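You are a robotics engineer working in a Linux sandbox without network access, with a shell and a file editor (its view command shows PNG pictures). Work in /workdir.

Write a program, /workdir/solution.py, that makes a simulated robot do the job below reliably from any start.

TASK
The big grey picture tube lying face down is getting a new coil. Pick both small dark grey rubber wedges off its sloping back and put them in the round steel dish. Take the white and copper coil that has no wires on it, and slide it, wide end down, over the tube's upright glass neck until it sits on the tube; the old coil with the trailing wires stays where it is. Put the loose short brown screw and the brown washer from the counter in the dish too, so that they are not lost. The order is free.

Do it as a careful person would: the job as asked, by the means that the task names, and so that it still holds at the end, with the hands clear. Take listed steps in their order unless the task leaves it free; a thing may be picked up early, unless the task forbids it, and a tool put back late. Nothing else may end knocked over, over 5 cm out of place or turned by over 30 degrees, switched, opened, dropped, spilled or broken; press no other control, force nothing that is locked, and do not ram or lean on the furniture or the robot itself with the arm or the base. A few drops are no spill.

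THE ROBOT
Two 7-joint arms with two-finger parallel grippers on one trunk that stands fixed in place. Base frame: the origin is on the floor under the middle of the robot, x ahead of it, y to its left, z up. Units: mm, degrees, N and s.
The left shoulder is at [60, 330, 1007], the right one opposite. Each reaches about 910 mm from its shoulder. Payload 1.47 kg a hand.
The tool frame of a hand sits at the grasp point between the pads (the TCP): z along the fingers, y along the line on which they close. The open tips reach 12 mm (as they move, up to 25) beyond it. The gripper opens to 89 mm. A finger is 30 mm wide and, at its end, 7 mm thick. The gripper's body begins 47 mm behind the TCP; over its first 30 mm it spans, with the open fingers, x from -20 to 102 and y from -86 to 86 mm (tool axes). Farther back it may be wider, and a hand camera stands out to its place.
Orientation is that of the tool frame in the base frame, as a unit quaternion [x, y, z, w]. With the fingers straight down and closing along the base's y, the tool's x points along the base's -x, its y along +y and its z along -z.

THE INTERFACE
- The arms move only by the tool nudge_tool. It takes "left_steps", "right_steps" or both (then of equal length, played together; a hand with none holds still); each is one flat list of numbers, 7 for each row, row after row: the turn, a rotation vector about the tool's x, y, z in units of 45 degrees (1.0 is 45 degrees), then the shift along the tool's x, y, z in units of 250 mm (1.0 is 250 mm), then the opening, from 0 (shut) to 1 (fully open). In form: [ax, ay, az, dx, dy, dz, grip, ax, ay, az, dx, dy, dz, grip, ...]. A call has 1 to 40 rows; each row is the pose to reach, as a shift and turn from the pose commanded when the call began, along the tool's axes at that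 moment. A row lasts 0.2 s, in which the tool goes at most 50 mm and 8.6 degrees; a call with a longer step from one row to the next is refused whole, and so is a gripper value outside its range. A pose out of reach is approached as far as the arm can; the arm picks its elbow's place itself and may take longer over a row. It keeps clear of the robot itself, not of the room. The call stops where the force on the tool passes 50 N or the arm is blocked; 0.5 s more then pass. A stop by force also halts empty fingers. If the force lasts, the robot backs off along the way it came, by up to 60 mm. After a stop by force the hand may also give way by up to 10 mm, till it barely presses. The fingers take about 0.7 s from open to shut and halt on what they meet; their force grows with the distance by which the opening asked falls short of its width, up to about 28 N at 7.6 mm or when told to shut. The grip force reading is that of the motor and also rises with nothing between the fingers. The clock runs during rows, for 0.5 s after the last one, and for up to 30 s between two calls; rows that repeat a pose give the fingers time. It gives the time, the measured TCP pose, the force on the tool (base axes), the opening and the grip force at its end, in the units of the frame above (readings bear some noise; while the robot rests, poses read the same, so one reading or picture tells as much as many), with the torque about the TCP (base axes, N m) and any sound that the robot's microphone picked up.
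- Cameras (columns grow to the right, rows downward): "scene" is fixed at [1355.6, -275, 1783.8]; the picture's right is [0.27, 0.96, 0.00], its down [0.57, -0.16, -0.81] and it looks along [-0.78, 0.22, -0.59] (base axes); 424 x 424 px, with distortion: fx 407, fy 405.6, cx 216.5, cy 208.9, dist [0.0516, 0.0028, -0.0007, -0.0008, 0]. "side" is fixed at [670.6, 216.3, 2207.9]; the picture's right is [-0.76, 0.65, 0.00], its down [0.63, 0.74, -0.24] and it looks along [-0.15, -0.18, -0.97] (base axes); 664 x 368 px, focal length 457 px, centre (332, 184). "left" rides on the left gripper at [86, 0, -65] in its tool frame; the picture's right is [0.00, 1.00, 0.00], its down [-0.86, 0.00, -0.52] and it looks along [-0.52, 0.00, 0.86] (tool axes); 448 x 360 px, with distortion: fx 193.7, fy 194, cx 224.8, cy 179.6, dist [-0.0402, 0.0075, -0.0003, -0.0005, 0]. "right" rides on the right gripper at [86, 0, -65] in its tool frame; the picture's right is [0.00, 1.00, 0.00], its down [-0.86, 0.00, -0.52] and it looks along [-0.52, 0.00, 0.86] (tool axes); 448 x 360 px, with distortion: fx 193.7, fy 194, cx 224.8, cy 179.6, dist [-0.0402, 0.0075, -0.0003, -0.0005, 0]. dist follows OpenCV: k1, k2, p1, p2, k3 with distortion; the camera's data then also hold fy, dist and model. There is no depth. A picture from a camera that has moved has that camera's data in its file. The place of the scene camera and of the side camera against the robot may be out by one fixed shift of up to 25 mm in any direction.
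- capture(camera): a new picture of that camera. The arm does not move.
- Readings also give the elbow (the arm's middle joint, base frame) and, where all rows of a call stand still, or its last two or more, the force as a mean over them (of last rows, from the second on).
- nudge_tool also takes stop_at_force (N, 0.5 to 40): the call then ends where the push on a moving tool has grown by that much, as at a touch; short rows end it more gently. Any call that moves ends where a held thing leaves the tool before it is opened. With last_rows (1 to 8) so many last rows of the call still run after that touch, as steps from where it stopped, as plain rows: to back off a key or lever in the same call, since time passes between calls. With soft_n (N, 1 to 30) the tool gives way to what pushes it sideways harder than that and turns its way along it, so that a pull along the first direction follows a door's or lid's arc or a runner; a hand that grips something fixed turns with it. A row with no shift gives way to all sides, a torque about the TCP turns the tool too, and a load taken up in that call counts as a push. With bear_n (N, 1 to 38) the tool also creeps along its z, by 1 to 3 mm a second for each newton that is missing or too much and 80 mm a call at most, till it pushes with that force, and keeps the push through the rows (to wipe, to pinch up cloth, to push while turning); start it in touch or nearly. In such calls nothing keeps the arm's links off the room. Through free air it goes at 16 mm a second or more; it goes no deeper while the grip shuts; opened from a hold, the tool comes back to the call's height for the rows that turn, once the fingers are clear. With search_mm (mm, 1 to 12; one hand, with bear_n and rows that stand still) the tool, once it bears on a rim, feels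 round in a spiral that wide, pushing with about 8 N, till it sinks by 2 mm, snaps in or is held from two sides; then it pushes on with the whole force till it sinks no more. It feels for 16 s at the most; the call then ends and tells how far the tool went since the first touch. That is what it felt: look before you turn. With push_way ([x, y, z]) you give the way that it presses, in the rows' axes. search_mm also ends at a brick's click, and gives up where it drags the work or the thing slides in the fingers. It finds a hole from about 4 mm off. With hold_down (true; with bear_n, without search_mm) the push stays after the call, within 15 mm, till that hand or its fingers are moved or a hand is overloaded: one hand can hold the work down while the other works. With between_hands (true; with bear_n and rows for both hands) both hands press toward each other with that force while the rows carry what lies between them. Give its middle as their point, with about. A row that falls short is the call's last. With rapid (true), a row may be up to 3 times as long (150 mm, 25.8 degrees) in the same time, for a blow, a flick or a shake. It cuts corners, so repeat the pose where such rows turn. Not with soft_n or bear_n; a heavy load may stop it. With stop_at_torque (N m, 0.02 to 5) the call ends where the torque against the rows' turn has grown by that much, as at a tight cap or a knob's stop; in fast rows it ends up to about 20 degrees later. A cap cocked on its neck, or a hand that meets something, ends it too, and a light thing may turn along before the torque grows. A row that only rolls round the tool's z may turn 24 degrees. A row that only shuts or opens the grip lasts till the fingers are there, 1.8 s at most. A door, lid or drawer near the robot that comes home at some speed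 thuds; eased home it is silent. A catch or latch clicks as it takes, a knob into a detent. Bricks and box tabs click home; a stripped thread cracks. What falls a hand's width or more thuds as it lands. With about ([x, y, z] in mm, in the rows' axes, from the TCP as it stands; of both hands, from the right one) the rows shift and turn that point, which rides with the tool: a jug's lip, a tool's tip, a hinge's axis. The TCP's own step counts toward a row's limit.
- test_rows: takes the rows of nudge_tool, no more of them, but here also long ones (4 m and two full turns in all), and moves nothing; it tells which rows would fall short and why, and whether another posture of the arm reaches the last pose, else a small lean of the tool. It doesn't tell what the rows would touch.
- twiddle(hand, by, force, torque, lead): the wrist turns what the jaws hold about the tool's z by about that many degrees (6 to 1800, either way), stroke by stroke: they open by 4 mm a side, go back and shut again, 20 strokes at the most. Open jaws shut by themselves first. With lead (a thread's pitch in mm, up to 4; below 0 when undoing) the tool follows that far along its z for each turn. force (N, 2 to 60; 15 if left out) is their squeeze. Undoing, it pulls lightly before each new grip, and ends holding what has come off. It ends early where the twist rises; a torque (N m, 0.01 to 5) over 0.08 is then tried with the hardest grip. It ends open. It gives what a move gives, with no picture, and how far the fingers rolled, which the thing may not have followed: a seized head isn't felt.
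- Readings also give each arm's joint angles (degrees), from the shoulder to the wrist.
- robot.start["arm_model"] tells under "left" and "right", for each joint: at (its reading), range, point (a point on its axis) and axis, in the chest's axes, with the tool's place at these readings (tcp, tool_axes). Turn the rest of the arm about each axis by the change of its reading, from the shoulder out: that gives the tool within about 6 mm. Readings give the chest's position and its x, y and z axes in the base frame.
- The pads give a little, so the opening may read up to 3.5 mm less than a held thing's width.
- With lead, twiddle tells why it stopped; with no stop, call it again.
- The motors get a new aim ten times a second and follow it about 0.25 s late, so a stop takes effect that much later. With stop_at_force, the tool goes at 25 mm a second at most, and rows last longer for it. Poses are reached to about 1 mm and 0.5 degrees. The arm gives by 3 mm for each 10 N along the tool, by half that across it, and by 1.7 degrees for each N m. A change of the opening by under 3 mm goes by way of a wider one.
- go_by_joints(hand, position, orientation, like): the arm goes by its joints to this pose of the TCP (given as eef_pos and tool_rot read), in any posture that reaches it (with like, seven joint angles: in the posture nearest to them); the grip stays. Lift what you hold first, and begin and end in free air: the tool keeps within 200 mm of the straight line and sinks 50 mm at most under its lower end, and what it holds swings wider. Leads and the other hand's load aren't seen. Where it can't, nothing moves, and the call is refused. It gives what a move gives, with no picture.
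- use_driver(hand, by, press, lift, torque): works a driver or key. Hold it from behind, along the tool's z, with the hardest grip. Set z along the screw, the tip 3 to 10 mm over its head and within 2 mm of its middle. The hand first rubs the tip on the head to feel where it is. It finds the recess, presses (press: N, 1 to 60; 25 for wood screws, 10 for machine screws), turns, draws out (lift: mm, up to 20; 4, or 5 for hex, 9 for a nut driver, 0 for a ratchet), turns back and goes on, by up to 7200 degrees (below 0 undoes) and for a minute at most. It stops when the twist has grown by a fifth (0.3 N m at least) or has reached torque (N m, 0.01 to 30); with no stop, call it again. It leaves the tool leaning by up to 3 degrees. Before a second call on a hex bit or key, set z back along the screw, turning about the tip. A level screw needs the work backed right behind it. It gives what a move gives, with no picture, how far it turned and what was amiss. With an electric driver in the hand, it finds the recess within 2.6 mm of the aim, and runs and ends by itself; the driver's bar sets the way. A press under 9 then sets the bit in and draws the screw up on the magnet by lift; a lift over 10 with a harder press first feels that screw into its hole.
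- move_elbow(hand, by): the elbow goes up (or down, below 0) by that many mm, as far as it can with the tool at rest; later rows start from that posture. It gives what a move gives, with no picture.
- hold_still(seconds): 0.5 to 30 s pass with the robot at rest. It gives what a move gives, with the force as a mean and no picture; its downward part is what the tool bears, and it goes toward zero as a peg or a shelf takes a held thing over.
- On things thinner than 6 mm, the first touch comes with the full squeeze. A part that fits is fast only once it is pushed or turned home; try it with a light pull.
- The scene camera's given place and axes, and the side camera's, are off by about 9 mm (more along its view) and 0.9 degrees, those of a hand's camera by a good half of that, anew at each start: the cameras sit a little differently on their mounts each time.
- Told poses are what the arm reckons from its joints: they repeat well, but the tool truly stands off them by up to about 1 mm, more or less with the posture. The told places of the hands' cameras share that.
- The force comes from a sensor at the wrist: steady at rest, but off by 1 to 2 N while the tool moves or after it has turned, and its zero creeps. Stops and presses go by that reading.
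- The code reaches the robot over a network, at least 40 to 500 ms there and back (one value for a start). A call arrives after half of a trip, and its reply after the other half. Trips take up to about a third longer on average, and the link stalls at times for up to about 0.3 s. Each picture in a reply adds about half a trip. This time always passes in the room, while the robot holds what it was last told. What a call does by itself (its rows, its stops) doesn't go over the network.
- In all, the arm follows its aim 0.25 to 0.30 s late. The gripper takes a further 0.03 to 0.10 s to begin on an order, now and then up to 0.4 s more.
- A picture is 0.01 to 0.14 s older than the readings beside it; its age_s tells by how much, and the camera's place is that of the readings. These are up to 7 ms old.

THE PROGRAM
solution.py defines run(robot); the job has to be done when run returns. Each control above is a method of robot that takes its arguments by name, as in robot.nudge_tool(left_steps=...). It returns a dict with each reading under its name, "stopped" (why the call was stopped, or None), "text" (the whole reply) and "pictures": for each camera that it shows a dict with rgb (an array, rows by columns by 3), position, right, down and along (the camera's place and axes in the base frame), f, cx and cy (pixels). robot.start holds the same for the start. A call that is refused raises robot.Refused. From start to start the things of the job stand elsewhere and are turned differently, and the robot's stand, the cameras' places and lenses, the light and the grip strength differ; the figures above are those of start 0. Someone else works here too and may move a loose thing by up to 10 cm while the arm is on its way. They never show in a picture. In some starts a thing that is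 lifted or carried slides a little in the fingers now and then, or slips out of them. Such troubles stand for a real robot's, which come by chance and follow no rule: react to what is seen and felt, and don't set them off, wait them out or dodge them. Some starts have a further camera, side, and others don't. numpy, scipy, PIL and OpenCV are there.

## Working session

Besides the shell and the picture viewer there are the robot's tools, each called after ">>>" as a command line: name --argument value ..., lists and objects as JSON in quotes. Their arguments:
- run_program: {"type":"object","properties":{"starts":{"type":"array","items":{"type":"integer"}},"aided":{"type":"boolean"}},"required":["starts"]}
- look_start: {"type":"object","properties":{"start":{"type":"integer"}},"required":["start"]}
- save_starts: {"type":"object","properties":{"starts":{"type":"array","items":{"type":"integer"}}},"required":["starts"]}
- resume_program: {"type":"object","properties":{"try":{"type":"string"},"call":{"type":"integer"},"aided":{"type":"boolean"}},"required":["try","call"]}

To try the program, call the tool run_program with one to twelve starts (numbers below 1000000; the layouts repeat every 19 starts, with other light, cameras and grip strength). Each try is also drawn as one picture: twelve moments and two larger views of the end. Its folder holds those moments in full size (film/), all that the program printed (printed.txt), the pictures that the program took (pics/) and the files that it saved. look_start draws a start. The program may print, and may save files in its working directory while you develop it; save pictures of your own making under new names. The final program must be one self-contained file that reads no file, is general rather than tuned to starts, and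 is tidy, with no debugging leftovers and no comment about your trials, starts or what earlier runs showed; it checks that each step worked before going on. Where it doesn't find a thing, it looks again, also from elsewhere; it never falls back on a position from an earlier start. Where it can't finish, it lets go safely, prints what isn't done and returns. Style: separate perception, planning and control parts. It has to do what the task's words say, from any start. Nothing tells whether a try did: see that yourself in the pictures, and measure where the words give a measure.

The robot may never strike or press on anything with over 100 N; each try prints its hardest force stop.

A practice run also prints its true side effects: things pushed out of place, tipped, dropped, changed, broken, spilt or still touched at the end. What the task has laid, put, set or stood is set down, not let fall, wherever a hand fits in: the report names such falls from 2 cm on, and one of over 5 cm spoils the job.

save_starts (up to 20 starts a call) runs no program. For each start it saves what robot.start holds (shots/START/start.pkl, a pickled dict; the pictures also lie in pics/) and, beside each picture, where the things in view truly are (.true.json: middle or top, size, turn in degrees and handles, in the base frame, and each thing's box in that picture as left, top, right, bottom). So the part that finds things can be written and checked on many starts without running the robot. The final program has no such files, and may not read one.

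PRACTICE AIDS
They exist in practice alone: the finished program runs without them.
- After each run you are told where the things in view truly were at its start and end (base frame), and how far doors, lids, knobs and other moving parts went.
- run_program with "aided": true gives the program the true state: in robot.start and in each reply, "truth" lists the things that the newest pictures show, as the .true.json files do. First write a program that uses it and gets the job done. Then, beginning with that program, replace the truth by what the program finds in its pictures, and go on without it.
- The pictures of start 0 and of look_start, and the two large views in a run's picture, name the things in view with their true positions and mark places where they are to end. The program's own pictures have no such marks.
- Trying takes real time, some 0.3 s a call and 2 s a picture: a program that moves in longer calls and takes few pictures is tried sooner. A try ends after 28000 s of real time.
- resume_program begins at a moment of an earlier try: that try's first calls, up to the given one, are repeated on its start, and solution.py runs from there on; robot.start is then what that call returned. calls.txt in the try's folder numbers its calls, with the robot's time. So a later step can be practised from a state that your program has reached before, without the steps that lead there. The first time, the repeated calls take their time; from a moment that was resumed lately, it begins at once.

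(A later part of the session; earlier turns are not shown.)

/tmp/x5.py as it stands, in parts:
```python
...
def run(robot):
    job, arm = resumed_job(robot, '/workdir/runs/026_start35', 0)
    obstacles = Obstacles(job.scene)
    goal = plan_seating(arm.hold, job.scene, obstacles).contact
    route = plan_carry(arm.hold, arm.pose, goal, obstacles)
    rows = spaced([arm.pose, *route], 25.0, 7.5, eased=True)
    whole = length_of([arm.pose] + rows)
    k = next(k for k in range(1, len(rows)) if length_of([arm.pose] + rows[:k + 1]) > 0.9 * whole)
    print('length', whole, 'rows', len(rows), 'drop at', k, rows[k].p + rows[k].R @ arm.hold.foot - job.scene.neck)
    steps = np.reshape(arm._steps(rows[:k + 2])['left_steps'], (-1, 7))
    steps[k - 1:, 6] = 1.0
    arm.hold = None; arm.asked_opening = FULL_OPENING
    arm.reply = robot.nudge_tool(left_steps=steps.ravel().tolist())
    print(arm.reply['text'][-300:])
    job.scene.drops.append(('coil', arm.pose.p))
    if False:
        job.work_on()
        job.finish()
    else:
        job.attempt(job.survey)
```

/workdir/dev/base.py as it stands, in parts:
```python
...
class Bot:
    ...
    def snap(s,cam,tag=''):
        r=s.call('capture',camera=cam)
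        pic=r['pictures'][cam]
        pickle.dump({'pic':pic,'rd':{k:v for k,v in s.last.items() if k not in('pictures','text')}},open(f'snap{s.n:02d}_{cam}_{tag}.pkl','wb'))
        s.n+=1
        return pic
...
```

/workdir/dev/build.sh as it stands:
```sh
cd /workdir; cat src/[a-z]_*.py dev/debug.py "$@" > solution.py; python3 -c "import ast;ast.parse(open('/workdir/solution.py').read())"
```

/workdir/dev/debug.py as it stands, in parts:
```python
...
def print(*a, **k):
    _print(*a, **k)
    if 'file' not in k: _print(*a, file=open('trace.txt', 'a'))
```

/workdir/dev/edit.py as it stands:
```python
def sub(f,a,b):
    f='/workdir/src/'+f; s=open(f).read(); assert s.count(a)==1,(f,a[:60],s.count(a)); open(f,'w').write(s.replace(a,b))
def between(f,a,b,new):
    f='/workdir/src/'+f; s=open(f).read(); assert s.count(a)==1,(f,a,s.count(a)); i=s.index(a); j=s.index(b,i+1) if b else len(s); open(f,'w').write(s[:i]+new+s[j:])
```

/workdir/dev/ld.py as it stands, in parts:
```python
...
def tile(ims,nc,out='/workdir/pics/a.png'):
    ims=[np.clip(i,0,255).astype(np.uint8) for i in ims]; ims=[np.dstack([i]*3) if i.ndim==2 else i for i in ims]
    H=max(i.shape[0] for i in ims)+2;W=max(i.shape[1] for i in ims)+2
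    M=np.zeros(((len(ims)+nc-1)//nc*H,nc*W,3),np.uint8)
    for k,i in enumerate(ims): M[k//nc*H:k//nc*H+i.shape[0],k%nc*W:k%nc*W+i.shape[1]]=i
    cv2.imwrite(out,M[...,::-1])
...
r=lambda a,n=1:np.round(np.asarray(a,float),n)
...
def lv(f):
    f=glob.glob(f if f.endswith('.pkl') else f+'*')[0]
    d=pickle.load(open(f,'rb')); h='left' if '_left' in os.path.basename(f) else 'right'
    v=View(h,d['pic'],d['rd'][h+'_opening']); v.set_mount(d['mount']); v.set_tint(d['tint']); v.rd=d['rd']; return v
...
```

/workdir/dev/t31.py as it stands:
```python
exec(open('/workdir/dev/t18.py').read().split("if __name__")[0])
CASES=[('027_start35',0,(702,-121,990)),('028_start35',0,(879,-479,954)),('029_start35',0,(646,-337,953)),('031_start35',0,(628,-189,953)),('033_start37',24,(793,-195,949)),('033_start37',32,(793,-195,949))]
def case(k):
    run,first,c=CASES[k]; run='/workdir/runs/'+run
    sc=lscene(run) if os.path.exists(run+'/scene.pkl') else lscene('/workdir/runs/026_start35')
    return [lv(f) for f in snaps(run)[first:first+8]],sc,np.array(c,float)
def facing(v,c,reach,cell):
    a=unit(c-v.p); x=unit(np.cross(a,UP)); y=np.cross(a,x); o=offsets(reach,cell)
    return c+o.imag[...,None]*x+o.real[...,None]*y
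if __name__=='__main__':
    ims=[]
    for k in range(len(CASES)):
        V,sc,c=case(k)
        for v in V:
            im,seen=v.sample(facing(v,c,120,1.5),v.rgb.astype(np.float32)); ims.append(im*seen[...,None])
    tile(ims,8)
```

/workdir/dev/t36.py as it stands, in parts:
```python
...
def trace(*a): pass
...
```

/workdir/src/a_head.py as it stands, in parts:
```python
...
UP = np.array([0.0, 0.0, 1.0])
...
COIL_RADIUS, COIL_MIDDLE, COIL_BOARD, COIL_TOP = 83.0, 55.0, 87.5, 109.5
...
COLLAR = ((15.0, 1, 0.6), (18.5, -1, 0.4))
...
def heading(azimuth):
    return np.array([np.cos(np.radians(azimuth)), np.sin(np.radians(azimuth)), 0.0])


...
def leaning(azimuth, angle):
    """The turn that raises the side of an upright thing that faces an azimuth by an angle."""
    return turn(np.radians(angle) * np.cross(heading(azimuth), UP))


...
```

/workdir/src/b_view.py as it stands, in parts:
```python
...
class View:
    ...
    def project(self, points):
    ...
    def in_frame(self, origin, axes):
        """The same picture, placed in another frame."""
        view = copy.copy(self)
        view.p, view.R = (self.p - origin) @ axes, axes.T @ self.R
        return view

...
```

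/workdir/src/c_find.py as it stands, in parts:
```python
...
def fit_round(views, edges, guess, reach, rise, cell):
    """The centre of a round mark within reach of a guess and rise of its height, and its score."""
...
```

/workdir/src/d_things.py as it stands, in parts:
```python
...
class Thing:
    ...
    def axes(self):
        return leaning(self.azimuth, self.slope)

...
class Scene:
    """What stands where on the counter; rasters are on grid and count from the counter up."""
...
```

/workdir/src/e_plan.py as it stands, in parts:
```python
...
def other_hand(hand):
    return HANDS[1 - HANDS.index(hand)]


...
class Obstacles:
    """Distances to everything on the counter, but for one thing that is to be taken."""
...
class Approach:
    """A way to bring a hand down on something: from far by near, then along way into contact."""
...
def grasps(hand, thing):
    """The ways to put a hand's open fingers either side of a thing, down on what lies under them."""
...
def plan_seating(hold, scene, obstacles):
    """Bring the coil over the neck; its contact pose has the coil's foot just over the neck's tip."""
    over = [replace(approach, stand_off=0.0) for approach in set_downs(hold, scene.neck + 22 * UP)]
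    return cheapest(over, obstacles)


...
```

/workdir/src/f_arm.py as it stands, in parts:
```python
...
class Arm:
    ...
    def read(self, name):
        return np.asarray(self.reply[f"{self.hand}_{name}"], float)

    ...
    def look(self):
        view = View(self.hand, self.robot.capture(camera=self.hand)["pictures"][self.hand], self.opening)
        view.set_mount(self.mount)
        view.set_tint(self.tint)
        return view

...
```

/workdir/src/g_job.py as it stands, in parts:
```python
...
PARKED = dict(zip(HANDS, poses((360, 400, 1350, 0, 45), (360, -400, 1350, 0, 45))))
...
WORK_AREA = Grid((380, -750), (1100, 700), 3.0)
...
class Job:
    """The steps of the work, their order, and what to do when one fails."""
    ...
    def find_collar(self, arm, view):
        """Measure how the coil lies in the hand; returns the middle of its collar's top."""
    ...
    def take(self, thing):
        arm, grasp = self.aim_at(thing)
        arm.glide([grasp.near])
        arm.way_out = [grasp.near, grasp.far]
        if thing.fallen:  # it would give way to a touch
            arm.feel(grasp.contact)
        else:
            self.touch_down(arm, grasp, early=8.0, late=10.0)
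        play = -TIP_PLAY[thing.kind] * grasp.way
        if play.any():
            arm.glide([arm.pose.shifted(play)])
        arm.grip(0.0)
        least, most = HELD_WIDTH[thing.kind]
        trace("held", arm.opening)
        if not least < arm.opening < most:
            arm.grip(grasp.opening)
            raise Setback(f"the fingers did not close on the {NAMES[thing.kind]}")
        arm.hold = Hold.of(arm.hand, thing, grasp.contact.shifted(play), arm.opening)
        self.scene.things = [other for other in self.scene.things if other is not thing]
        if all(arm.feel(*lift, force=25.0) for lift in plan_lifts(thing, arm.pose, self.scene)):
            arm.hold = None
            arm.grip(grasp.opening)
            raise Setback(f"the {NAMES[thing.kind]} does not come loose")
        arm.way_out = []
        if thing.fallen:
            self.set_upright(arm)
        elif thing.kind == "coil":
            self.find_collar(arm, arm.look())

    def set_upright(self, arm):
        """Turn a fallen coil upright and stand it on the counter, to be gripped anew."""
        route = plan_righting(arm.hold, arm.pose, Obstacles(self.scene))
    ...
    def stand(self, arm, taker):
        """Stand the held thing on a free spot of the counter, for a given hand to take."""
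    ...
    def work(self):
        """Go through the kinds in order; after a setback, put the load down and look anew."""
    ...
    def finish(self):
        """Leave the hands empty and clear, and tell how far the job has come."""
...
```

```bash
cd /workdir && cat > /tmp/e.py <<'E'
exec(open('/workdir/dev/edit.py').read())
sub('g_job.py','''        self.find_collar(arm, arm.look())
        self.stand(arm, other_hand(arm.hand))
''','''        self.find_collar(arm, arm.look())
        can_seat = plan_seating(arm.hold, self.scene, Obstacles(self.scene))
        self.stand(arm, arm.hand if can_seat else other_hand(arm.hand))
''')
E
python3 /tmp/e.py; cat > dev/x6.py <<'E'


def run(robot):
    import glob
    folder = '/workdir/runs/@RUN@'
    job = Job(robot)
    d = _pk.load(open(folder + '/scene.pkl', 'rb')); d['grid'] = WORK_AREA; d['things'] = []; d['drops'] = []
    d['stored'] = {'wedge': [1080.0] * 2, 'brass': [450.0, 450.0]}
    job.scene = Scene(**d); job.surveys = 1
    for hand, arm in job.arms.items():
        s = _pk.load(open(sorted(glob.glob(folder + f'/snap[123]?_{hand}_*.pkl'))[0], 'rb'))
        arm.mount, arm.tint = s['mount'], s['tint']; arm.asked_opening = arm.opening
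    job.grasps.append(Approach('left', PARKED['left'], -UP, 73.0))
    job.work()
    job.finish()
E
cat > dev/rec.sh <<'E'
#!/bin/sh
sed "s/@RUN@/$1/" /workdir/dev/x6.py > /tmp/x6.py; sh /workdir/dev/build.sh /tmp/x6.py
E
sed -i 's/job.work_on()/job.attempt(job.park, arm); job.work()/' dev/x5.py; sh dev/rec.sh 033_start37; tail -3 runs/033_start37/calls.txt; grep -n "t 5\|t 49" runs/033_start37/trace.txt | tail -2
```

```text
281 503.6 s nudge_tool
282 503.6 s capture
283 506.3 s nudge_tool
351:snap 86 survey t 500.9
353:snap 87 survey t 503.6
```

>>> resume_program --try "033_start37" --call 283

```text
start 37: the program ran to its end; ended at 677 s after 87 calls; force stops 0; side effects: none; picture: runs/034_start37/film.png
truly, at the start (base frame, mm): rubber wedge middle [623.0, 277.0, 1050.0], turned 163.0 degrees; steel parts dish middle [555.0, -127.0, 921.0], turned -153.0 degrees; rubber wedge middle [676.0, 166.0, 1052.0], turned -112.0 degrees; spare yoke middle [788.0, -197.0, 955.0], turned -56.0 degrees; picture tube middle [737.0, 246.0, 1066.0], turned -90.0 degrees; tube screw middle [587.0, -438.0, 911.0], turned -56.0 degrees; tube washer middle [646.0, -327.0, 901.0], turned 98.0 degrees; lid middle [690.0, -555.0, 1110.0], turned -90.0 degrees
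truly, at the end (base frame, mm): rubber wedge middle [585.0, -127.0, 921.0], turned 140.0 degrees; steel parts dish middle [555.0, -127.0, 921.0], turned -153.0 degrees; rubber wedge middle [528.0, -143.0, 920.0], turned -158.0 degrees; spare yoke middle [710.0, 251.0, 1110.0], turned 44.0 degrees; picture tube middle [737.0, 246.0, 1066.0], turned -90.0 degrees; tube screw middle [532.0, -108.0, 925.0], turned -110.0 degrees; tube washer middle [554.0, -98.0, 915.0], turned 71.0 degrees; lid middle [690.0, -555.0, 1110.0], turned -90.0 degrees
truly, parts that move: kitchen scale tare button slides from 0 (shut) to 2 (open) mm: -0 at the start, -0 to -0 on the way, -0 at the end
Setback: the coil slipped out of the fingers.
Done: the coil sits on the tube; the wedges, the screw and the washer are in the dish.
```

```bash
cd /workdir && cut -c1-160 runs/034_start37/trace.txt | grep -v "^snap.*survey" | grep -v " 0.0 \["
```

```text
fitted [  2.2   2.2 -65.5] 0.15
coil [ 795.4 -173.3 1009.4] 0.21
dish [ 555.5 -126.1] 0.67
copper [ 794.6 -160.6] 2.63
fallen [ 795.3 -195.9  942.4    7.6  115.8] -0.41
survey [('coil', [844.0, -189.0, 969.0])] {'wedge': [1080.0, 1080.0], 'brass': [450.0, 450.0]}
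grasp coil right [ 744.6 -204.2  933.4] -169.08 -41.04 1.23
   r [ 666. -231. 1028.] -169 -41 73.3 [-0.3  0.  -0.3] 
snap 8 find_again t 557.1
fallen again [11.7  3.2  6. ] 0.82
grasp coil right [ 733.8 -204.   941.5] -169.08 -41.04 1.11
   r [ 654.2 -230.7 1035.5] -169 -41 73.3 [ 0.   0.3 -0.4] 
snap 9 find_again t 559.4
fallen again [ 0.4 -0.   0. ] 0.87
   r [ 711.7 -211.1  968.7] -169 -41 73.3 [-0.1  0.   0. ] 
snap 10 find_again t 564.1
fallen again [-5.6 -0.  -3. ] 0.76
   r [ 715.4 -210.5  965.7] -169 -41 73.3 [ 0.1  0.1 -0.1] 
   r [ 739.2 -202.5  938.1] -169 -41 73.3 [ 0.1 -0.4  0.1] 
   r [ 736.8 -203.3  940.3] -169 -41 73.3 [ 0.3 -0.1  0.1] 
held 51.5
   r [ 736.4 -203.4  965.9] -169 -41 51.5 [ 0.8  0.  -2.3] 
   r [ 772.  -212.  1057.8] -43 59 51.2 [ 0.  -0.1 -4.6] 
   r [ 775.2 -190.1 1062.7] -20 75 51.2 [-0.2 -0.3 -5.2] 
snap 11 set_upright t 586.5
collar [-1.8  2.2  1.5] 0.81
stand [ 735.4 -157.  1005.8] 26.7 75.0 4.34
Setback: the coil slipped out of the fingers.
   r [ 360.1 -400.2 1350.7] 0 45 69.1 [ 0.1 -0.4 -0.3] 
fitted [  6.3  -0.3 -70. ] 0.21
coil [ 783.7 -174.4 1009.4] 0.71
dish [ 555.8 -125.2] 0.63
survey [('coil', [784.0, -174.0, 900.0])] {'wedge': [1080.0, 1080.0], 'brass': [450.0, 450.0]}
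grasp coil left [ 778.5 -170.8 1009.2] -34.88 60 0.81
   l [ 715.7 -126.8 1090.7] -35 60 73.0 [ 0.2 -0.1 -0.3] 
snap 20 find_again t 633.1
coil [ 781.9 -174.2 1009.4] 0.96
   l [ 776.5 -170.4 1046.2] -35 60 73.0 [-0.2  0.   0.1] 
snap 21 find_again t 637.6
coil [ 783.  -175.  1009.4] 0.94
   l [ 778.3 -171.5 1044.6] -35 60 73.0 [ 0.3  0.3 -0.2] 
   l [ 777.3 -171.6 1008.4] -35 60 73.0 [-0.4 -0.1  0.9] stopped in row 16 (left hand): the force on the tool changed by as much as was asked; the 
touch True 0.78
   l [ 777.6 -171.4 1011.8] -35 60 73.0 [-0.4  0.3  0.2] 
held 60.2
   l [ 777.5 -171.4 1036.6] -35 60 60.2 [-0.2 -0.6 -4.9] 
snap 22 take t 647.6
collar [-1.1 -3.2  0. ] 0.9
   l [ 702.   255.3 1364.9] -7 60 60.2 [-0.2 -0.6 -4.1] 
snap 23 seat t 656.4
collar [-0.9 -0.3  0. ] 0.87
   l [ 703.4  253.9 1364.6] -7 60 60.2 [-0.3 -0.4 -4.1] 
   l [ 702.8  254.4 1269.5] -7 60 60.2 [-0.4  0.4 -4.2] 
snap 24 centre_on_neck t 662.1
collar [ 0.9 -0.1 -1.5] 0.92
tip [ -1.2   0.2 -32.8] 0.81
   l [ 703.1  254.3 1244. ] -7 60 59.5 [ 0.4 -0.2 -5.2] 
snap 25 centre_on_neck t 664.0
collar [-0.8  0.4  0. ] 0.89
tip [-0.3 -0.1 -7.3] 0.89
   l [ 702.6  254.9 1167.3] -7 60 59.5 [-0.6  0.  -2.5] stopped in row 29 (left hand): the force on the tool changed by as much as was asked; the 
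seat True 69.33
   l [ 625.1  264.7 1212.2] -7 60 78.1 [ 0.   0.  -0.1] 
snap 26 seat t 673.8
fitted [ -4.1   1.9 -64. ] 0.61
   l [ 360.6  399.6 1351.5] 0 45 78.1 [0.1 0.2 0.6] 
Done: the coil sits on the tube; the wedges, the screw and the washer are in the dish.
```

View /workdir/runs/034_start37/film.png

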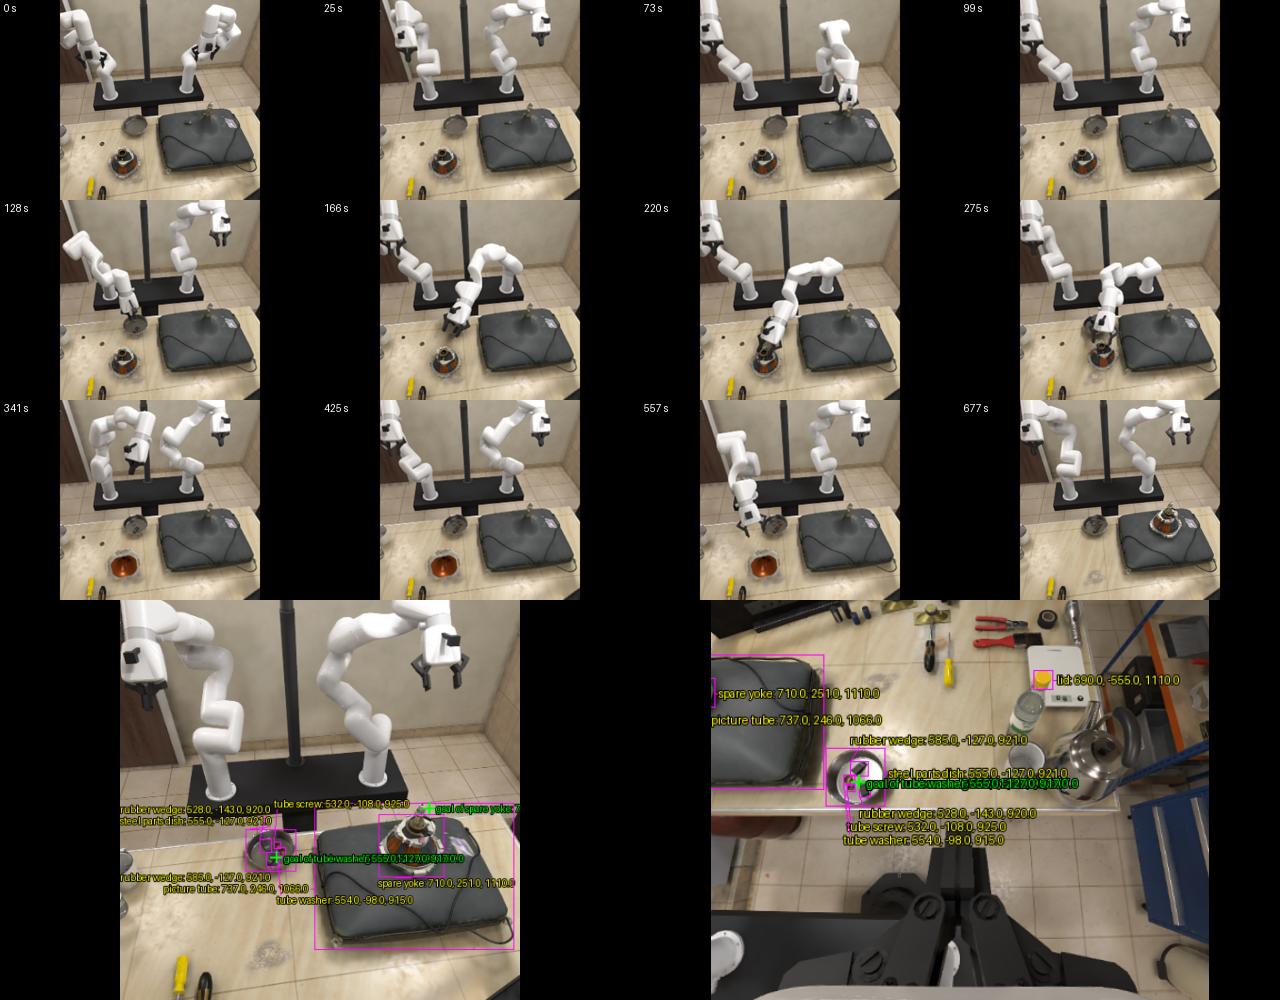

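```bash
cd /workdir; sh dev/rec.sh 026_start35; for r in 027_start35 028_start35 029_start35 031_start35 025_start26; do tail -1 runs/$r/calls.txt; done
```

```text
99 204.0 s nudge_tool
99 205.2 s nudge_tool
99 205.2 s nudge_tool
99 206.0 s nudge_tool
344 653.3 s nudge_tool
```

>>> resume_program --try "027_start35" --call 99

```text
start 35: the program ran to its end; ended at 433 s after 123 calls; force stops 0; side effects: none; picture: runs/035_start35/film.png
truly, at the start (base frame, mm): rubber wedge middle [573.0, 227.0, 1050.0], turned 163.0 degrees; steel parts dish middle [505.0, -166.0, 921.0], turned 29.0 degrees; rubber wedge middle [626.0, 116.0, 1052.0], turned -112.0 degrees; spare yoke middle [720.0, -195.0, 955.0], turned -101.0 degrees; picture tube middle [687.0, 196.0, 1066.0], turned -90.0 degrees; tube screw middle [582.0, -436.0, 911.0], turned -121.0 degrees; tube washer middle [498.0, -357.0, 901.0], turned 59.0 degrees; lid middle [640.0, -605.0, 1110.0], turned -90.0 degrees
truly, at the end (base frame, mm): rubber wedge middle [533.0, -166.0, 921.0], turned 134.0 degrees; steel parts dish middle [505.0, -166.0, 921.0], turned 29.0 degrees; rubber wedge middle [486.0, -179.0, 920.0], turned -161.0 degrees; spare yoke middle [660.0, 200.0, 1110.0], turned -116.0 degrees; picture tube middle [687.0, 196.0, 1066.0], turned -90.0 degrees; tube screw middle [582.0, -436.0, 911.0], turned -121.0 degrees; tube washer middle [498.0, -357.0, 901.0], turned 59.0 degrees; lid middle [640.0, -605.0, 1110.0], turned -90.0 degrees
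Setback: the coil slipped out of the fingers.
Setback: the coil slipped out of the fingers.
Done: the coil sits on the tube; the wedges, the screw and the washer are in the dish.
```

>>> resume_program --try "028_start35" --call 99

```text
start 35: the program ran to its end; ended at 791 s after 314 calls; force stops 0; side effects: none; picture: runs/036_start35/film.png
truly, at the start (base frame, mm): rubber wedge middle [573.0, 227.0, 1050.0], turned 163.0 degrees; steel parts dish middle [505.0, -166.0, 921.0], turned 29.0 degrees; rubber wedge middle [626.0, 116.0, 1052.0], turned -112.0 degrees; spare yoke middle [720.0, -195.0, 955.0], turned -101.0 degrees; picture tube middle [687.0, 196.0, 1066.0], turned -90.0 degrees; tube screw middle [582.0, -436.0, 911.0], turned -121.0 degrees; tube washer middle [498.0, -357.0, 901.0], turned 59.0 degrees; lid middle [640.0, -605.0, 1110.0], turned -90.0 degrees
truly, at the end (base frame, mm): rubber wedge middle [533.0, -166.0, 921.0], turned 134.0 degrees; steel parts dish middle [505.0, -166.0, 921.0], turned 29.0 degrees; rubber wedge middle [486.0, -179.0, 920.0], turned -161.0 degrees; spare yoke middle [660.0, 200.0, 1110.0], turned -25.0 degrees; picture tube middle [687.0, 196.0, 1066.0], turned -90.0 degrees; tube screw middle [582.0, -436.0, 911.0], turned -121.0 degrees; tube washer middle [498.0, -357.0, 901.0], turned 59.0 degrees; lid middle [640.0, -605.0, 1110.0], turned -90.0 degrees
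Setback: the coil slipped out of the fingers.
Setback: the coil slipped out of the fingers.
Setback: the coil slipped out of the fingers.
Setback: the coil slipped out of the fingers.
Setback: the coil slipped out of the fingers.
Setback: the coil slipped out of the fingers.
Done: the coil sits on the tube; the wedges, the screw and the washer are in the dish.
```

>>> resume_program --try "029_start35" --call 99

```text
start 35: the program ran to its end; ended at 997 s after 378 calls; force stops 0; side effects: spare yoke tipped; picture: runs/037_start35/film.png
truly, at the start (base frame, mm): rubber wedge middle [573.0, 227.0, 1050.0], turned 163.0 degrees; steel parts dish middle [505.0, -166.0, 921.0], turned 29.0 degrees; rubber wedge middle [626.0, 116.0, 1052.0], turned -112.0 degrees; spare yoke middle [720.0, -195.0, 955.0], turned -101.0 degrees; picture tube middle [687.0, 196.0, 1066.0], turned -90.0 degrees; tube screw middle [582.0, -436.0, 911.0], turned -121.0 degrees; tube washer middle [498.0, -357.0, 901.0], turned 59.0 degrees; lid middle [640.0, -605.0, 1110.0], turned -90.0 degrees
truly, at the end (base frame, mm): rubber wedge middle [533.0, -166.0, 921.0], turned 134.0 degrees; steel parts dish middle [505.0, -166.0, 921.0], turned 29.0 degrees; rubber wedge middle [486.0, -179.0, 920.0], turned -161.0 degrees; spare yoke middle [671.0, -343.0, 953.0], turned 103.0 degrees; picture tube middle [687.0, 196.0, 1066.0], turned -90.0 degrees; tube screw middle [582.0, -436.0, 911.0], turned -121.0 degrees; tube washer middle [498.0, -357.0, 901.0], turned 59.0 degrees; lid middle [640.0, -605.0, 1110.0], turned -90.0 degrees
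Setback: the coil does not stay in reach.
Setback: the coil does not stay in reach.
Setback: the coil does not stay in reach.
Setback: the coil does not stay in reach.
Setback: the coil slipped out of the fingers.
Setback: the coil slipped out of the fingers.
Setback: the coil does not stay in reach.
Setback: the coil does not stay in reach.
Not in place: 1 x coil.
```

```bash
cd /workdir && for r in 035 036; do echo == $r; cut -c1-130 runs/${r}_start35/trace.txt | grep -v "^snap\|^fitted\|^dish\|^copper\|^survey\|^coil" | grep -v " 0.0 \[\| 0 45 " | awk '/^tip/{exit} {print}'; done
```

```text
== 035
fallen [ 702.3 -121.4  988.5  102.3   35. ] -0.48
grasp coil left [ 703.9 -146.5 1039.4] -54.44 33.17 0.75
   l [ 640.8 -106.1 1139.9] -54 33 73.3 [-0.6  0.2  1. ] 
fallen again [-5.5  6.2  6. ] 0.86
grasp coil left [ 699.4 -144.9 1048.5] -54.44 33.17 0.71
   l [ 636.4 -105.6 1150.1] -55 33 73.3 [-0.4 -0.1  1. ] 
fallen again [ 0.7 -0.6 -1.5] 0.86
   l [ 681.2 -133.2 1075.3] -54 33 73.3 [-0.2 -0.3 -0.2] 
fallen again [ 2.4 -2.7 -3. ] 0.94
   l [ 684.4 -133.1 1072.4] -54 33 73.3 [-0.1  0.   0.1] 
   l [ 702.2 -145.  1042.9] -54 33 73.3 [-0.4 -0.1  0.2] 
   l [ 700.  -144.5 1045. ] -54 33 73.3 [-0.1 -0.1  0.2] 
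held 58.9
Setback: the coil slipped out of the fingers.
   l [ 639.  -105.4 1144.9] -54 33 76.8 [-0.1  0.2 -0.4] 
grasp coil left [ 714.3 -140.3 1008.9] -23.62 60 0.07
   l [ 643.1 -109.1 1090.8] -24 60 73.3 [ 0.2  0.9 -1.8] 
   l [ 714.5 -139.5 1044.4] -24 60 73.3 [-0.2 -0.4  0.3] 
   l [ 714.4 -139.4 1044.6] -24 60 73.3 [-0.3 -0.4  0.6] 
   l [ 714.3 -140.5 1009.3] -23 61 73.3 [0.4 0.1 0.8] stopped in row 16 (left hand): the force on the tool changed by as much as w
touch True -0.44
   l [ 714.2 -140.6 1012.7] -23 60 73.3 [0.  0.1 0. ] 
held 59.3
   l [ 714.7 -140.1 1037.1] -23 60 59.3 [ 0.1  0.2 -4.8] 
collar [0.8 2.7 0. ] 0.97
Setback: the coil slipped out of the fingers.
grasp coil left [ 721.2 -153.5 1008.9] -12.0 60 0.27
   l [ 646.7 -135.8 1088.5] -12 60 73.3 [0.4 0.2 0.2] 
   l [ 720.2 -153.4 1045.1] -12 60 73.3 [-0.3 -0.4  0.1] 
   l [ 722.  -153.7 1044.9] -12 60 73.3 [ 0.  -0.3  0.1] 
   l [ 721.  -153.8 1009.2] -12 60 73.3 [-0.2  0.9  1.5] stopped in row 16 (left hand): the force on the tool changed by as much a
touch True -0.34
   l [ 721.3 -153.9 1012.3] -12 60 73.3 [0.  0.6 0. ] 
held 54.3
   l [ 721.  -153.7 1037.9] -12 60 54.3 [ 0.   0.2 -4.7] 
collar [-1.  0.  0.] 0.96
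   l [ 654.5  199.1 1367.2] -12 60 54.3 [-0.3 -0.1 -4.9] 
collar [ 0.6  0.3 -1.5] 0.95
   l [ 654.3  201.  1367.2] -12 60 54.3 [-0.5  0.4 -5. ] 
   l [ 654.4  201.4 1270.5] -12 60 54.3 [ 0.  -0.2 -4.5] 
collar [-0.  -0.  -1.5] 0.96
== 036
fallen [ 672.1 -180.9  948.3   96.4  119.8] -0.72
grasp coil right [ 677.  -231.2  935.7] -85.36 -44.88 1.64
   r [ 680.6 -320.4 1025.4] -85 -45 73.3 [ 0.3  0.4 -0.2] 
fallen again [-4.6  6.7  7.5] 0.66
grasp coil right [ 674.4 -241.6  938.2] -85.36 -44.88 1.31
   r [ 676.5 -330.2 1027.8] -86 -45 73.3 [ 0.1  0.3 -0.7] 
fallen again [-0.6  4.2  1.5] 0.71
   r [ 675.  -270.5  966.1] -85 -45 73.3 [-0.4 -0.1  0.2] 
fallen again [ 0.4 -2.   1.5] 0.73
   r [ 675.2 -270.9  964.2] -85 -45 73.3 [-0.1 -0.2  0.1] 
   r [ 675.7 -245.4  938.9] -85 -45 73.3 [0.  0.2 0. ] 
   r [ 675.2 -248.   941. ] -85 -45 73.3 [-0.2  0.  -0.1] 
held 50.5
   r [ 674.9 -248.   966.3] -85 -45 50.5 [-0.2  0.3 -2.3] 
Setback: the coil slipped out of the fingers.
fallen [ 668.2 -175.8  949.6   85.2  119.2] -0.7
grasp coil right [ 663.1 -226.3  937.6] -97.08 -44.27 1.29
   r [ 629.3 -315.3 1055.4] -97 -44 73.3 [0.2 0.  0. ] 
   r [ 646.2 -313.4 1027.6] -97 -44 73.3 [ 0.2  0.  -0.1] 
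fallen again [-1.7  6.6  7.5] 0.83
grasp coil right [ 660.  -235.7  939.6] -97.08 -44.27 1.13
   r [ 643.4 -321.6 1030. ] -97 -44 73.3 [ 0.3 -0.1 -0.2] 
fallen again [-0.   6.1  4.5] 0.82
grasp coil right [ 658.9 -242.6  942.7] -97.08 -44.27 1.04
   r [ 640.8 -329.7 1032.1] -97 -44 73.3 [ 0.5  0.  -0.2] 
fallen again [ 0.1 -0.3  0. ] 0.79
   r [ 654.5 -267.   968.1] -97 -44 73.3 [-0.3 -0.2  0. ] 
fallen again [-0.2 -4.4 -1.5] 0.72
   r [ 654.8 -264.   965.2] -97 -44 73.3 [-0.1  0.3  0.1] 
   r [ 659.1 -239.2  939.7] -97 -44 73.3 [0.1 0.1 0.1] 
   r [ 658.7 -241.3  942. ] -97 -44 73.3 [ 0.  -0.2 -0.1] 
held 44.1
   r [ 658.8 -240.5  966.3] -97 -44 42.6 [-0.8  0.7 -2.1] 
Setback: the coil slipped out of the fingers.
fallen [ 682.4 -162.6  948.2   94.3  121.8] -0.68
grasp coil right [ 682.9 -212.4  933.6] -94.19 -47.76 4.11
   r [ 657.6 -303.2 1016.6] -95 -48 73.3 [-0.1 -0.3  0.1] 
fallen again [-7.1  5.7  7.5] 0.57
grasp coil right [ 677.  -222.5  934.9] -94.19 -47.76 3.69
   r [ 650.7 -315.  1017.3] -94 -48 73.3 [-0.2 -0.4 -0.3] 
fallen again [-4.  11.   7.5] 0.61
grasp coil right [ 674.8 -235.1  940.5] -94.19 -47.76 2.25
   r [ 648.7 -326.8 1022.8] -94 -48 73.3 [-0.1 -0.2 -0.2] 
fallen again [-0.7  1.8  0. ] 0.72
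   r [ 665.9 -262.   965.2] -94 -48 73.3 [-0.2 -0.1 -0.1] 
fallen again [ 2.3 -6.8 -3. ] 0.74
   r [ 648.4 -327.8 1024.8] -94 -48 73.3 [0.1 0.  0. ] 
grasp coil right [ 675.6 -229.7  937.8] -94.19 -47.76 2.87
   r [ 649.3 -321.4 1020.6] -94 -48 73.3 [-0.2  0.   0. ] 
fallen again [-1.9  5.5  1.5] 0.72
   r [ 666.9 -260.7  964.9] -95 -48 73.3 [ 0.  -0.1  0. ] 
fallen again [ 1.9 -5.5 -1.5] 0.77
   r [ 668.5 -255.4  961.5] -94 -48 73.3 [-0.1  0.4  0.1] 
   r [ 676.1 -229.9  937.4] -94 -48 73.3 [ 0.1 -0.4  0. ] 
   r [ 675.1 -232.   939.4] -94 -48 73.3 [-0.1  0.  -0.2] 
held 43.3
Setback: the coil slipped out of the fingers.
   r [ 649.7 -322.2 1020. ] -94 -48 61.2 [ 0.1 -0.1  0.1] 
fallen [ 686.4 -155.4  947.2   83.3  119.5] -0.65
grasp coil right [ 677.2 -205.   934.6] -105.1 -45.54 2.65
   r [ 634.1 -287.4 1020.9] -105 -46 73.3 [ 0.2 -0.2  0.3] 
fallen again [-3.4  9.5  7.5] 0.8
grasp coil right [ 671.5 -215.4  938.7] -105.1 -45.54 1.85
   r [ 626.6 -295.7 1024.6] -105 -46 73.3 [0.1 0.  0.2] 
fallen again [-0.9  5.8  4.5] 0.83
grasp coil right [ 669.1 -221.9  941.5] -105.1 -45.54 1.52
   r [ 624.4 -303.2 1026.9] -105 -46 73.3 [-0.2  0.   0.4] 
fallen again [0.  0.3 0. ] 0.86
   r [ 656.7 -245.7  965.6] -105 -46 73.3 [-0.1 -0.2  0.1] 
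fallen again [ 1.2 -6.8 -3. ] 0.77
   r [ 623.4 -302.9 1027.4] -105 -46 73.3 [0.1 0.  0.3] 
grasp coil right [ 671.8 -216.4  937.4] -105.1 -45.54 2.07
   r [ 627.  -297.2 1023.2] -105 -45 73.3 [0. 0. 0.] 
fallen again [-0.9  4.4  1.5] 0.88
   r [ 657.  -242.5  964.2] -105 -45 73.3 [-0.2  0.   0.2] 
fallen again [ 0.7 -4.5 -1.5] 0.8
   r [ 658.5 -240.4  962.5] -105 -46 73.3 [-0.2  0.   0.2] 
   r [ 672.4 -216.   936.5] -105 -45 73.3 [-0.1 -0.1 -0.1] 
   r [ 670.7 -218.1  938.7] -105 -45 73.3 [ 0.2 -0.2  0.2] 
held 50.9
Setback: the coil slipped out of the fingers.
   r [ 627.2 -297.5 1022.8] -105 -46 69.2 [ 0.1  0.1 -0.1] 
fallen [ 699.5 -147.8  946.5   74.8  118.5] -0.63
grasp coil right [ 687.1 -197.1  935.1] -102.87 -43.61 1.42
   r [ 674.1 -283.2 1026.6] -103 -44 73.3 [-0.2  0.6  0.1] 
fallen again [-0.1  9.3  7.5] 0.82
grasp coil right [ 681.8 -206.9  939.4] -102.87 -43.61 1.08
   r [ 669.4 -293.9 1029.9] -103 -44 73.3 [-0.1  0.6  0.2] 
fallen again [1.3 3.5 3. ] 0.88
   r [ 677.2 -235.2  967.5] -103 -44 73.3 [0.1 0.1 0.4] 
fallen again [-2.5 -6.6 -4.5] 0.74
   r [ 668.3 -297.3 1032.2] -103 -43 73.3 [0.  0.  0.2] 
grasp coil right [ 682.2 -204.   937.2] -102.87 -43.61 1.21
   r [ 669.2 -290.  1028.3] -103 -44 73.3 [0.  0.  0.2] 
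fallen again [2.4 6.1 4.5] 0.86
grasp coil right [ 681.1 -211.   940.8] -102.87 -43.61 1.05
   r [ 668.5 -298.1 1031.9] -103 -44 73.3 [ 0.1 -0.2  0.1] 
fallen again [-0.2  0.6  0. ] 0.89
   r [ 676.2 -235.   967.3] -103 -44 73.3 [ 0.2 -0.1 -0.1] 
fallen again [-1.8 -5.1 -3. ] 0.74
   r [ 678.6 -230.9  963.4] -103 -44 73.3 [ 0.2 -0.1 -0.1] 
   r [ 681.  -205.9  938.2] -103 -44 73.3 [-0.1 -0.1  0. ] 
   r [ 680.4 -208.5  940.4] -103 -43 73.3 [0.1 0.  0. ] 
held 51.7
Setback: the coil slipped out of the fingers.
   r [ 668.1 -292.6 1029.6] -103 -43 69.9 [ 0.1  0.  -0.1] 
fallen [ 698.2 -136.8  947.6   72.8  120.2] -0.62
grasp coil right [ 681.9 -184.5  934.7] -110.78 -45.4 2.18
   r [ 640.6 -264.5 1022.2] -111 -46 73.3 [ 0.2 -0.5  0.1] 
fallen again [-1.6 10.4  7.5] 0.78
grasp coil right [ 674.2 -193.9  939. ] -110.78 -45.4 1.46
   r [ 633.8 -274.2 1026.6] -111 -45 73.3 [ 0.  -0.3  0. ] 
fallen again [1.2 5.  4.5] 0.82
   r [ 659.8 -223.1  966.3] -111 -46 73.3 [0.  0.1 0.1] 
fallen again [-1.  -4.7 -1.5] 0.81
   r [ 662.4 -219.   963.1] -111 -46 73.3 [0.2 0.  0. ] 
   r [ 673.5 -197.3  937.9] -111 -46 73.3 [0.1 0.  0.1] 
   r [ 672.  -199.6  940.3] -111 -46 73.3 [0.1 0.2 0.1] 
held 50.5
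   r [ 672.1 -199.2  964.3] -111 -45 50.2 [-0.1  0.5 -2.1] 
Setback: the coil slipped out of the fingers.
grasp coil left [ 728.7 -136.5 1008.9] -22.81 60 0.07
   l [ 657.  -106.4 1091.1] -23 60 73.0 [-0.6  0.8 -0.2] 
   l [ 728.6 -135.9 1045.2] -23 60 73.0 [-0.4 -0.1  0. ] 
   l [ 729.3 -136.8 1044.8] -23 60 73.0 [-0.2  0.1 -0.1] 
   l [ 728.8 -136.  1009.1] -23 60 73.3 [ 0.4 -0.2  1.1] stopped in row 15 (left hand): the force on the tool changed by as much a
touch True -0.24
   l [ 728.8 -136.1 1012.3] -23 60 73.0 [-0.1  0.1  0.2] 
held 51.3
   l [ 728.6 -136.4 1037.2] -23 60 51.3 [ 0.5  0.1 -4.8] 
collar [ 0.4 -0.2  0. ] 0.96
   l [ 655.5  203.2 1365.8] -12 60 50.9 [-0.1 -0.2 -4.8] 
collar [-1.5  0.3 -4.5] 0.96
   l [ 655.5  200.6 1365.7] -12 60 50.9 [ 0.3  0.4 -4.4] 
   l [ 655.   200.3 1273.5] -12 60 50.9 [-0.2 -0.8 -4.6] 
collar [-0.3  0.2  0. ] 0.97
```

```bash
cd /workdir && for r in 037; do echo == $r; cut -c1-130 runs/${r}_start35/trace.txt | grep -v "^fitted\|^dish\|^copper\|^survey\|^coil\|^snap.*survey" | grep -v " 0.0 \[\| 0 45 " | head -50;  grep -B8 "slipped" runs/${r}_start35/trace.txt; done
```

```text
== 037
fallen [ 647.1 -339.7  951.   267.1  115.4] -0.45
grasp coil left [ 644.4 -288.5  941.2] 99.49 -43.06 1.65
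   l [ 591.1 -210.8 1027. ] 99 -43 73.3 [-2.3 -2.1  2.4] 
snap 8 find_again t 256.5
fallen again [-5.6 -8.9  7.5] 0.73
grasp coil left [ 639.8 -277.6  946.3] 99.49 -43.06 1.88
   l [ 588.6 -199.3 1030. ] 100 -43 73.3 [-2.2 -2.1  2.8] 
snap 9 find_again t 259.4
fallen again [-3.1 -5.7  6. ] 0.8
grasp coil left [ 639.3 -269.3  949.7] 94.63 -41.4 1.44
   l [ 607.8 -187.6 1040.6] 95 -42 73.3 [-2.1 -2.2  3.2] 
snap 10 find_again t 262.8
fallen again [ 1.9 -0.9  0. ] 0.82
   l [ 631.5 -246.2  975.7] 95 -41 73.3 [-0.1  0.3 -0.1] 
snap 11 find_again t 267.9
fallen again [ 3.7 10.9 -6. ] 0.75
   l [ 609.9 -187.9 1042.8] 95 -41 73.3 [ 0.1 -0.1 -0.2] 
grasp coil left [ 642.  -279.6  942.3] 99.49 -43.06 1.98
   l [ 590.  -200.7 1025.6] 99 -43 73.3 [-0.2 -0.3 -0.6] 
snap 12 find_again t 273.5
fallen again [-5.5 -9.8  6. ] 0.83
grasp coil left [ 639.3 -269.4  949.4] 94.63 -41.4 1.44
   l [ 607.5 -188.5 1040.7] 95 -41 73.3 [ 0.1  0.3 -0.3] 
snap 13 find_again t 276.9
fallen again [ 1.7 -1.1  0. ] 0.82
   l [ 631.8 -245.9  975.9] 95 -41 73.3 [-0.3  0.1  0.2] 
snap 14 find_again t 282.0
fallen again [ 3.3 10.4 -6. ] 0.77
   l [ 610.  -188.1 1042.6] 94 -41 73.3 [-0.5  0.   0. ] 
Setback: the coil does not stay in reach.
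fallen [ 646.  -340.   950.8  268.7  115.7] -0.47
grasp coil right [ 645.5 -288.5  941.8] 92.44 -40.98 1.13
   r [ 627.8 -206.9 1035.1] 92 -41 73.3 [0.3 1.9 0.4] 
snap 23 find_again t 337.2
fallen again [ -2.2 -11.1   7.5] 0.76
grasp coil right [ 643.8 -276.9  948.6] 92.44 -40.98 1.13
   r [ 627.1 -194.3 1042.3] 93 -41 73.3 [0.4 1.9 0.4] 
snap 24 find_again t 340.2
fallen again [-1.1 -5.5  4.5] 0.83
grasp coil right [ 643.  -270.4  951.6] 92.44 -40.98 1.13
   r [ 626.7 -188.5 1045.4] 93 -41 73.3 [0.2 1.9 0.2] 
snap 25 find_again t 343.3
fallen again [-0.3 -0.2  0. ] 0.83
   r [ 637.7 -246.6  979. ] 92 -41 73.3 [-0.1  0.1  0.1] 
snap 26 find_again t 348.5
fallen again [ 2.   8.9 -4.5] 0.75
   r [ 626.7 -188.7 1046.7] 92 -41 73.3 [ 0.1 -0.2  0. ] 
grasp coil right [ 644.4 -278.3  945.6] 92.44 -40.98 1.13
   r [ 627.5 -196.4 1039.6] 93 -41 73.3 [ 0.1 -0.1  0.1] 
snap 27 find_again t 353.6
   l [ 620.2 -247.5  971.7] 102 -44 73.3 [ 0.4  0.3 -0.2] 
snap 71 find_again t 655.5
fallen again [ 2.8  4.7 -1.5] 0.75
   l [ 622.6 -251.6  968.5] 102 -44 73.3 [ 0.6  0.1 -0.1] 
   l [ 639.2 -274.   944.9] 102 -44 73.3 [-0.4 -0.1  0. ] 
   l [ 637.4 -272.3  946.9] 102 -44 73.3 [-0.4 -0.1 -0.1] 
held 33.4
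   l [ 637.2 -271.8  972.3] 102 -44 32.7 [ 0.2 -1.  -2. ] 
Setback: the coil slipped out of the fingers.
--
snap 82 find_again t 733.6
fallen again [-1.   5.4 -1.5] 0.83
   r [ 638.8 -260.3  974.3] 99 -39 73.0 [-0.1  0.1  0.1] 
   r [ 643.2 -282.3  946.4] 100 -40 73.0 [ 0.1 -0.1  0. ] 
   r [ 642.9 -280.9  949.5] 100 -40 73.0 [ 0.  -0.2 -0.1] 
held 52.8
   r [ 642.7 -281.6  973.7] 100 -40 50.2 [ 0.4 -0.8 -3. ] 
   r [ 657.6 -282.8 1034.8] 76 -12 0.0 [ 0.5 -0.8  0.2] stopped in row 18 (right hand): the held thing left the tool; the commanded pose is now th
Setback: the coil slipped out of the fingers.
```

```bash
cd /workdir && cat > dev/t37.py <<'E'
exec(open('/workdir/dev/t31.py').read().split("if __name__=='__main__'")[0])
ims=[]
for run in ['034_start37','035_start35','036_start35','037_start35']:
    run='/workdir/runs/'+run; L=open(run+'/trace.txt').read().splitlines(); coil=None; n=0
    for i,l in enumerate(L):
        if l.startswith('fallen ['):
            x=np.array(l[8:].split(']')[0].split(),float); coil=Thing('coil',x[:3]+3*UP-55*leaning(*x[3:])[:,2],x[3],x[4]); print(run[-11:],x); n+=1; m=0
        if l.startswith('fallen again') and n<4 and m<4:
            m+=1
            k=int(L[i-1].split()[1]); v=lv(run+f'/snap{k:02d}_'); w=v.in_frame(coil.foot,coil.axes); out=[]
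            for dz in (-5,0,5):
                top,s=fit_round([w],COLLAR,(COIL_TOP+dz)*UP,25,0,0.6); out.append(r(np.r_[top[:2],s*100],1))
            print('    dist',round(np.linalg.norm(w.p-COIL_TOP*UP)),*out)
            if m in(1,4) or np.linalg.norm(w.p-COIL_TOP*UP)<170:
                im=cv2.resize(v.rgb,None,fx=2,fy=2,interpolation=cv2.INTER_CUBIC)
                for rad,h in ((65,16.5),(47,87),(26,99.5),(18.5,109.5)):
                    P=coil.foot+np.array([rad*heading(a)+h*UP for a in range(0,360,10)])@coil.axes.T
                    cv2.polylines(im,[np.int32((v.project(P)+.5)*2)],True,(0,255,0),1)
                uv=((v.project(facing(v,coil.middle,90,0.6))+.5)*2).astype(np.float32)
                ims.append(cv2.remap(im,uv[...,0],uv[...,1],cv2.INTER_LINEAR))
tile(ims[:16],4)
E
python3 dev/t37.py
```

```text
034_start37 [ 795.3 -195.9  942.4    7.6  115.8]
    dist 213 [-1.2  3.8 68.8] [ 4.8  3.4 75.1] [10.4  3.2 82.5]
    dist 227 [-1.2  3.7 68.1] [ 4.3  3.1 76.2] [10.8  3.1 86.2]
    dist 146 [-2.5  2.7 52.8] [ 3.8  3.2 70. ] [ 8.4  3.2 75.4]
035_start35 [ 702.3 -121.4  988.5  102.3   35. ]
    dist 217 [ 0.7 -0.8 78.2] [-1.9  2.2 83.7] [-4.9  5.5 85.5]
    dist 228 [ 0.6 -0.3 77.9] [-2.1  2.6 83.8] [-5.   5.9 85.8]
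    dist 146 [ 0.2  0.3 88.3] [-1.8  2.2 94.2] [-3.6  4.2 90.1]
036_start35 [ 672.1 -180.9  948.3   96.4  119.8]
    dist 212 [ -1.1 -13.9  42.7] [-3.7 -0.7 45.6] [-4.5  4.5 59.5]
    dist 221 [-2.6 -6.9 41.9] [-3.5 -0.5 59.5] [-4.5  5.9 69.1]
    dist 146 [-3.  -7.6 44.6] [-2.9 -2.7 55.2] [-4.1  3.9 60.9]
036_start35 [ 668.2 -175.8  949.6   85.2  119.2]
    dist 212 [-2.6 -8.8 43. ] [-2.2 -2.3 63. ] [-1.7  3.3 76.6]
    dist 220 [-2.4 -8.5 46. ] [-2.1 -1.8 63.6] [-1.8  4.4 73.2]
    dist 229 [-2.2 -7.7 52.6] [-1.8 -1.8 65.7] [-1.6  4.6 72.5]
    dist 149 [-2.4 -9.7 46.7] [-2.2 -3.  54.6] [-2.1  2.6 63.7]
036_start35 [ 682.4 -162.6  948.2   94.3  121.8]
    dist 210 [-6.5 -2.6 46.7] [-4.6 -5.3 49.5] [-6.4  1.6 56.1]
    dist 222 [ -1.4 -12.5  48.9] [-3.5 -5.3 55.8] [-5.8  1.4 58.7]
    dist 235 [ -1.4 -13.   46.5] [-3.1 -5.1 47.2] [-7.9  6.8 56.8]
    dist 157 [-3.6 -6.6 43.1] [-4.7 -2.1 48.4] [-8.5  6.8 45.7]
036_start35 [ 686.4 -155.4  947.2   83.3  119.5]
036_start35 [ 699.5 -147.8  946.5   74.8  118.5]
036_start35 [ 698.2 -136.8  947.6   72.8  120.2]
037_start35 [ 647.1 -339.7  951.   267.1  115.4]
    dist 221 [ 1.1  2.9 50.8] [-1.4 -1.  58.1] [-4.3 -6.4 69.6]
    dist 233 [ 1.2  3.6 51.1] [-1.3 -0.9 59.4] [-4.2 -5.8 68. ]
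    dist 242 [ 0.3  4.2 53.2] [-1.9 -0.6 62.1] [-3.7 -6.1 70.3]
    dist 163 [ 0.3  6.8 49.5] [-1.   2.2 65.3] [-2.5 -2.5 73.8]
037_start35 [ 646.  -340.   950.8  268.7  115.7]
    dist 209 [ 2.6  9.5 43.2] [-0.2 -2.4 54.2] [-1.5 -8.2 70. ]
    dist 224 [ 1.   2.7 41.6] [-0.1 -2.3 55. ] [-1.1 -6.7 68.8]
    dist 230 [ 0.7  3.1 41.9] [-0.4 -2.6 56.4] [-1.5 -8.3 69. ]
    dist 151 [ 1.   6.  47.3] [ 0.4 -0.2 57.2] [-0.7 -5.3 70.6]
037_start35 [ 645.5 -340.6  951.7  267.9  115.9]
    dist 210 [ 2.2  3.2 46.8] [ 0.3 -2.3 49.8] [-1.5 -6.1 65.4]
    dist 221 [ 5.  12.5 45.5] [ 0.3 -0.7 49.9] [-1.7 -5.7 65.1]
    dist 232 [ 2.7  2.6 43.2] [ 0.4 -0.9 51.9] [-1.7 -6.6 65.7]
    dist 153 [ 2.2  6.9 47.4] [ 1.1  0.8 49.9] [-0.7 -4.1 70.2]
037_start35 [ 646.5 -340.   951.4  268.1  116. ]
037_start35 [ 645.4 -339.5  952.   268.5  116. ]
037_start35 [ 654.3 -345.3  950.6  279.6  114.7]
037_start35 [ 670.4 -345.4  952.1  281.4  115.5]
037_start35 [ 670.3 -344.9  951.8  282.1  115. ]
```

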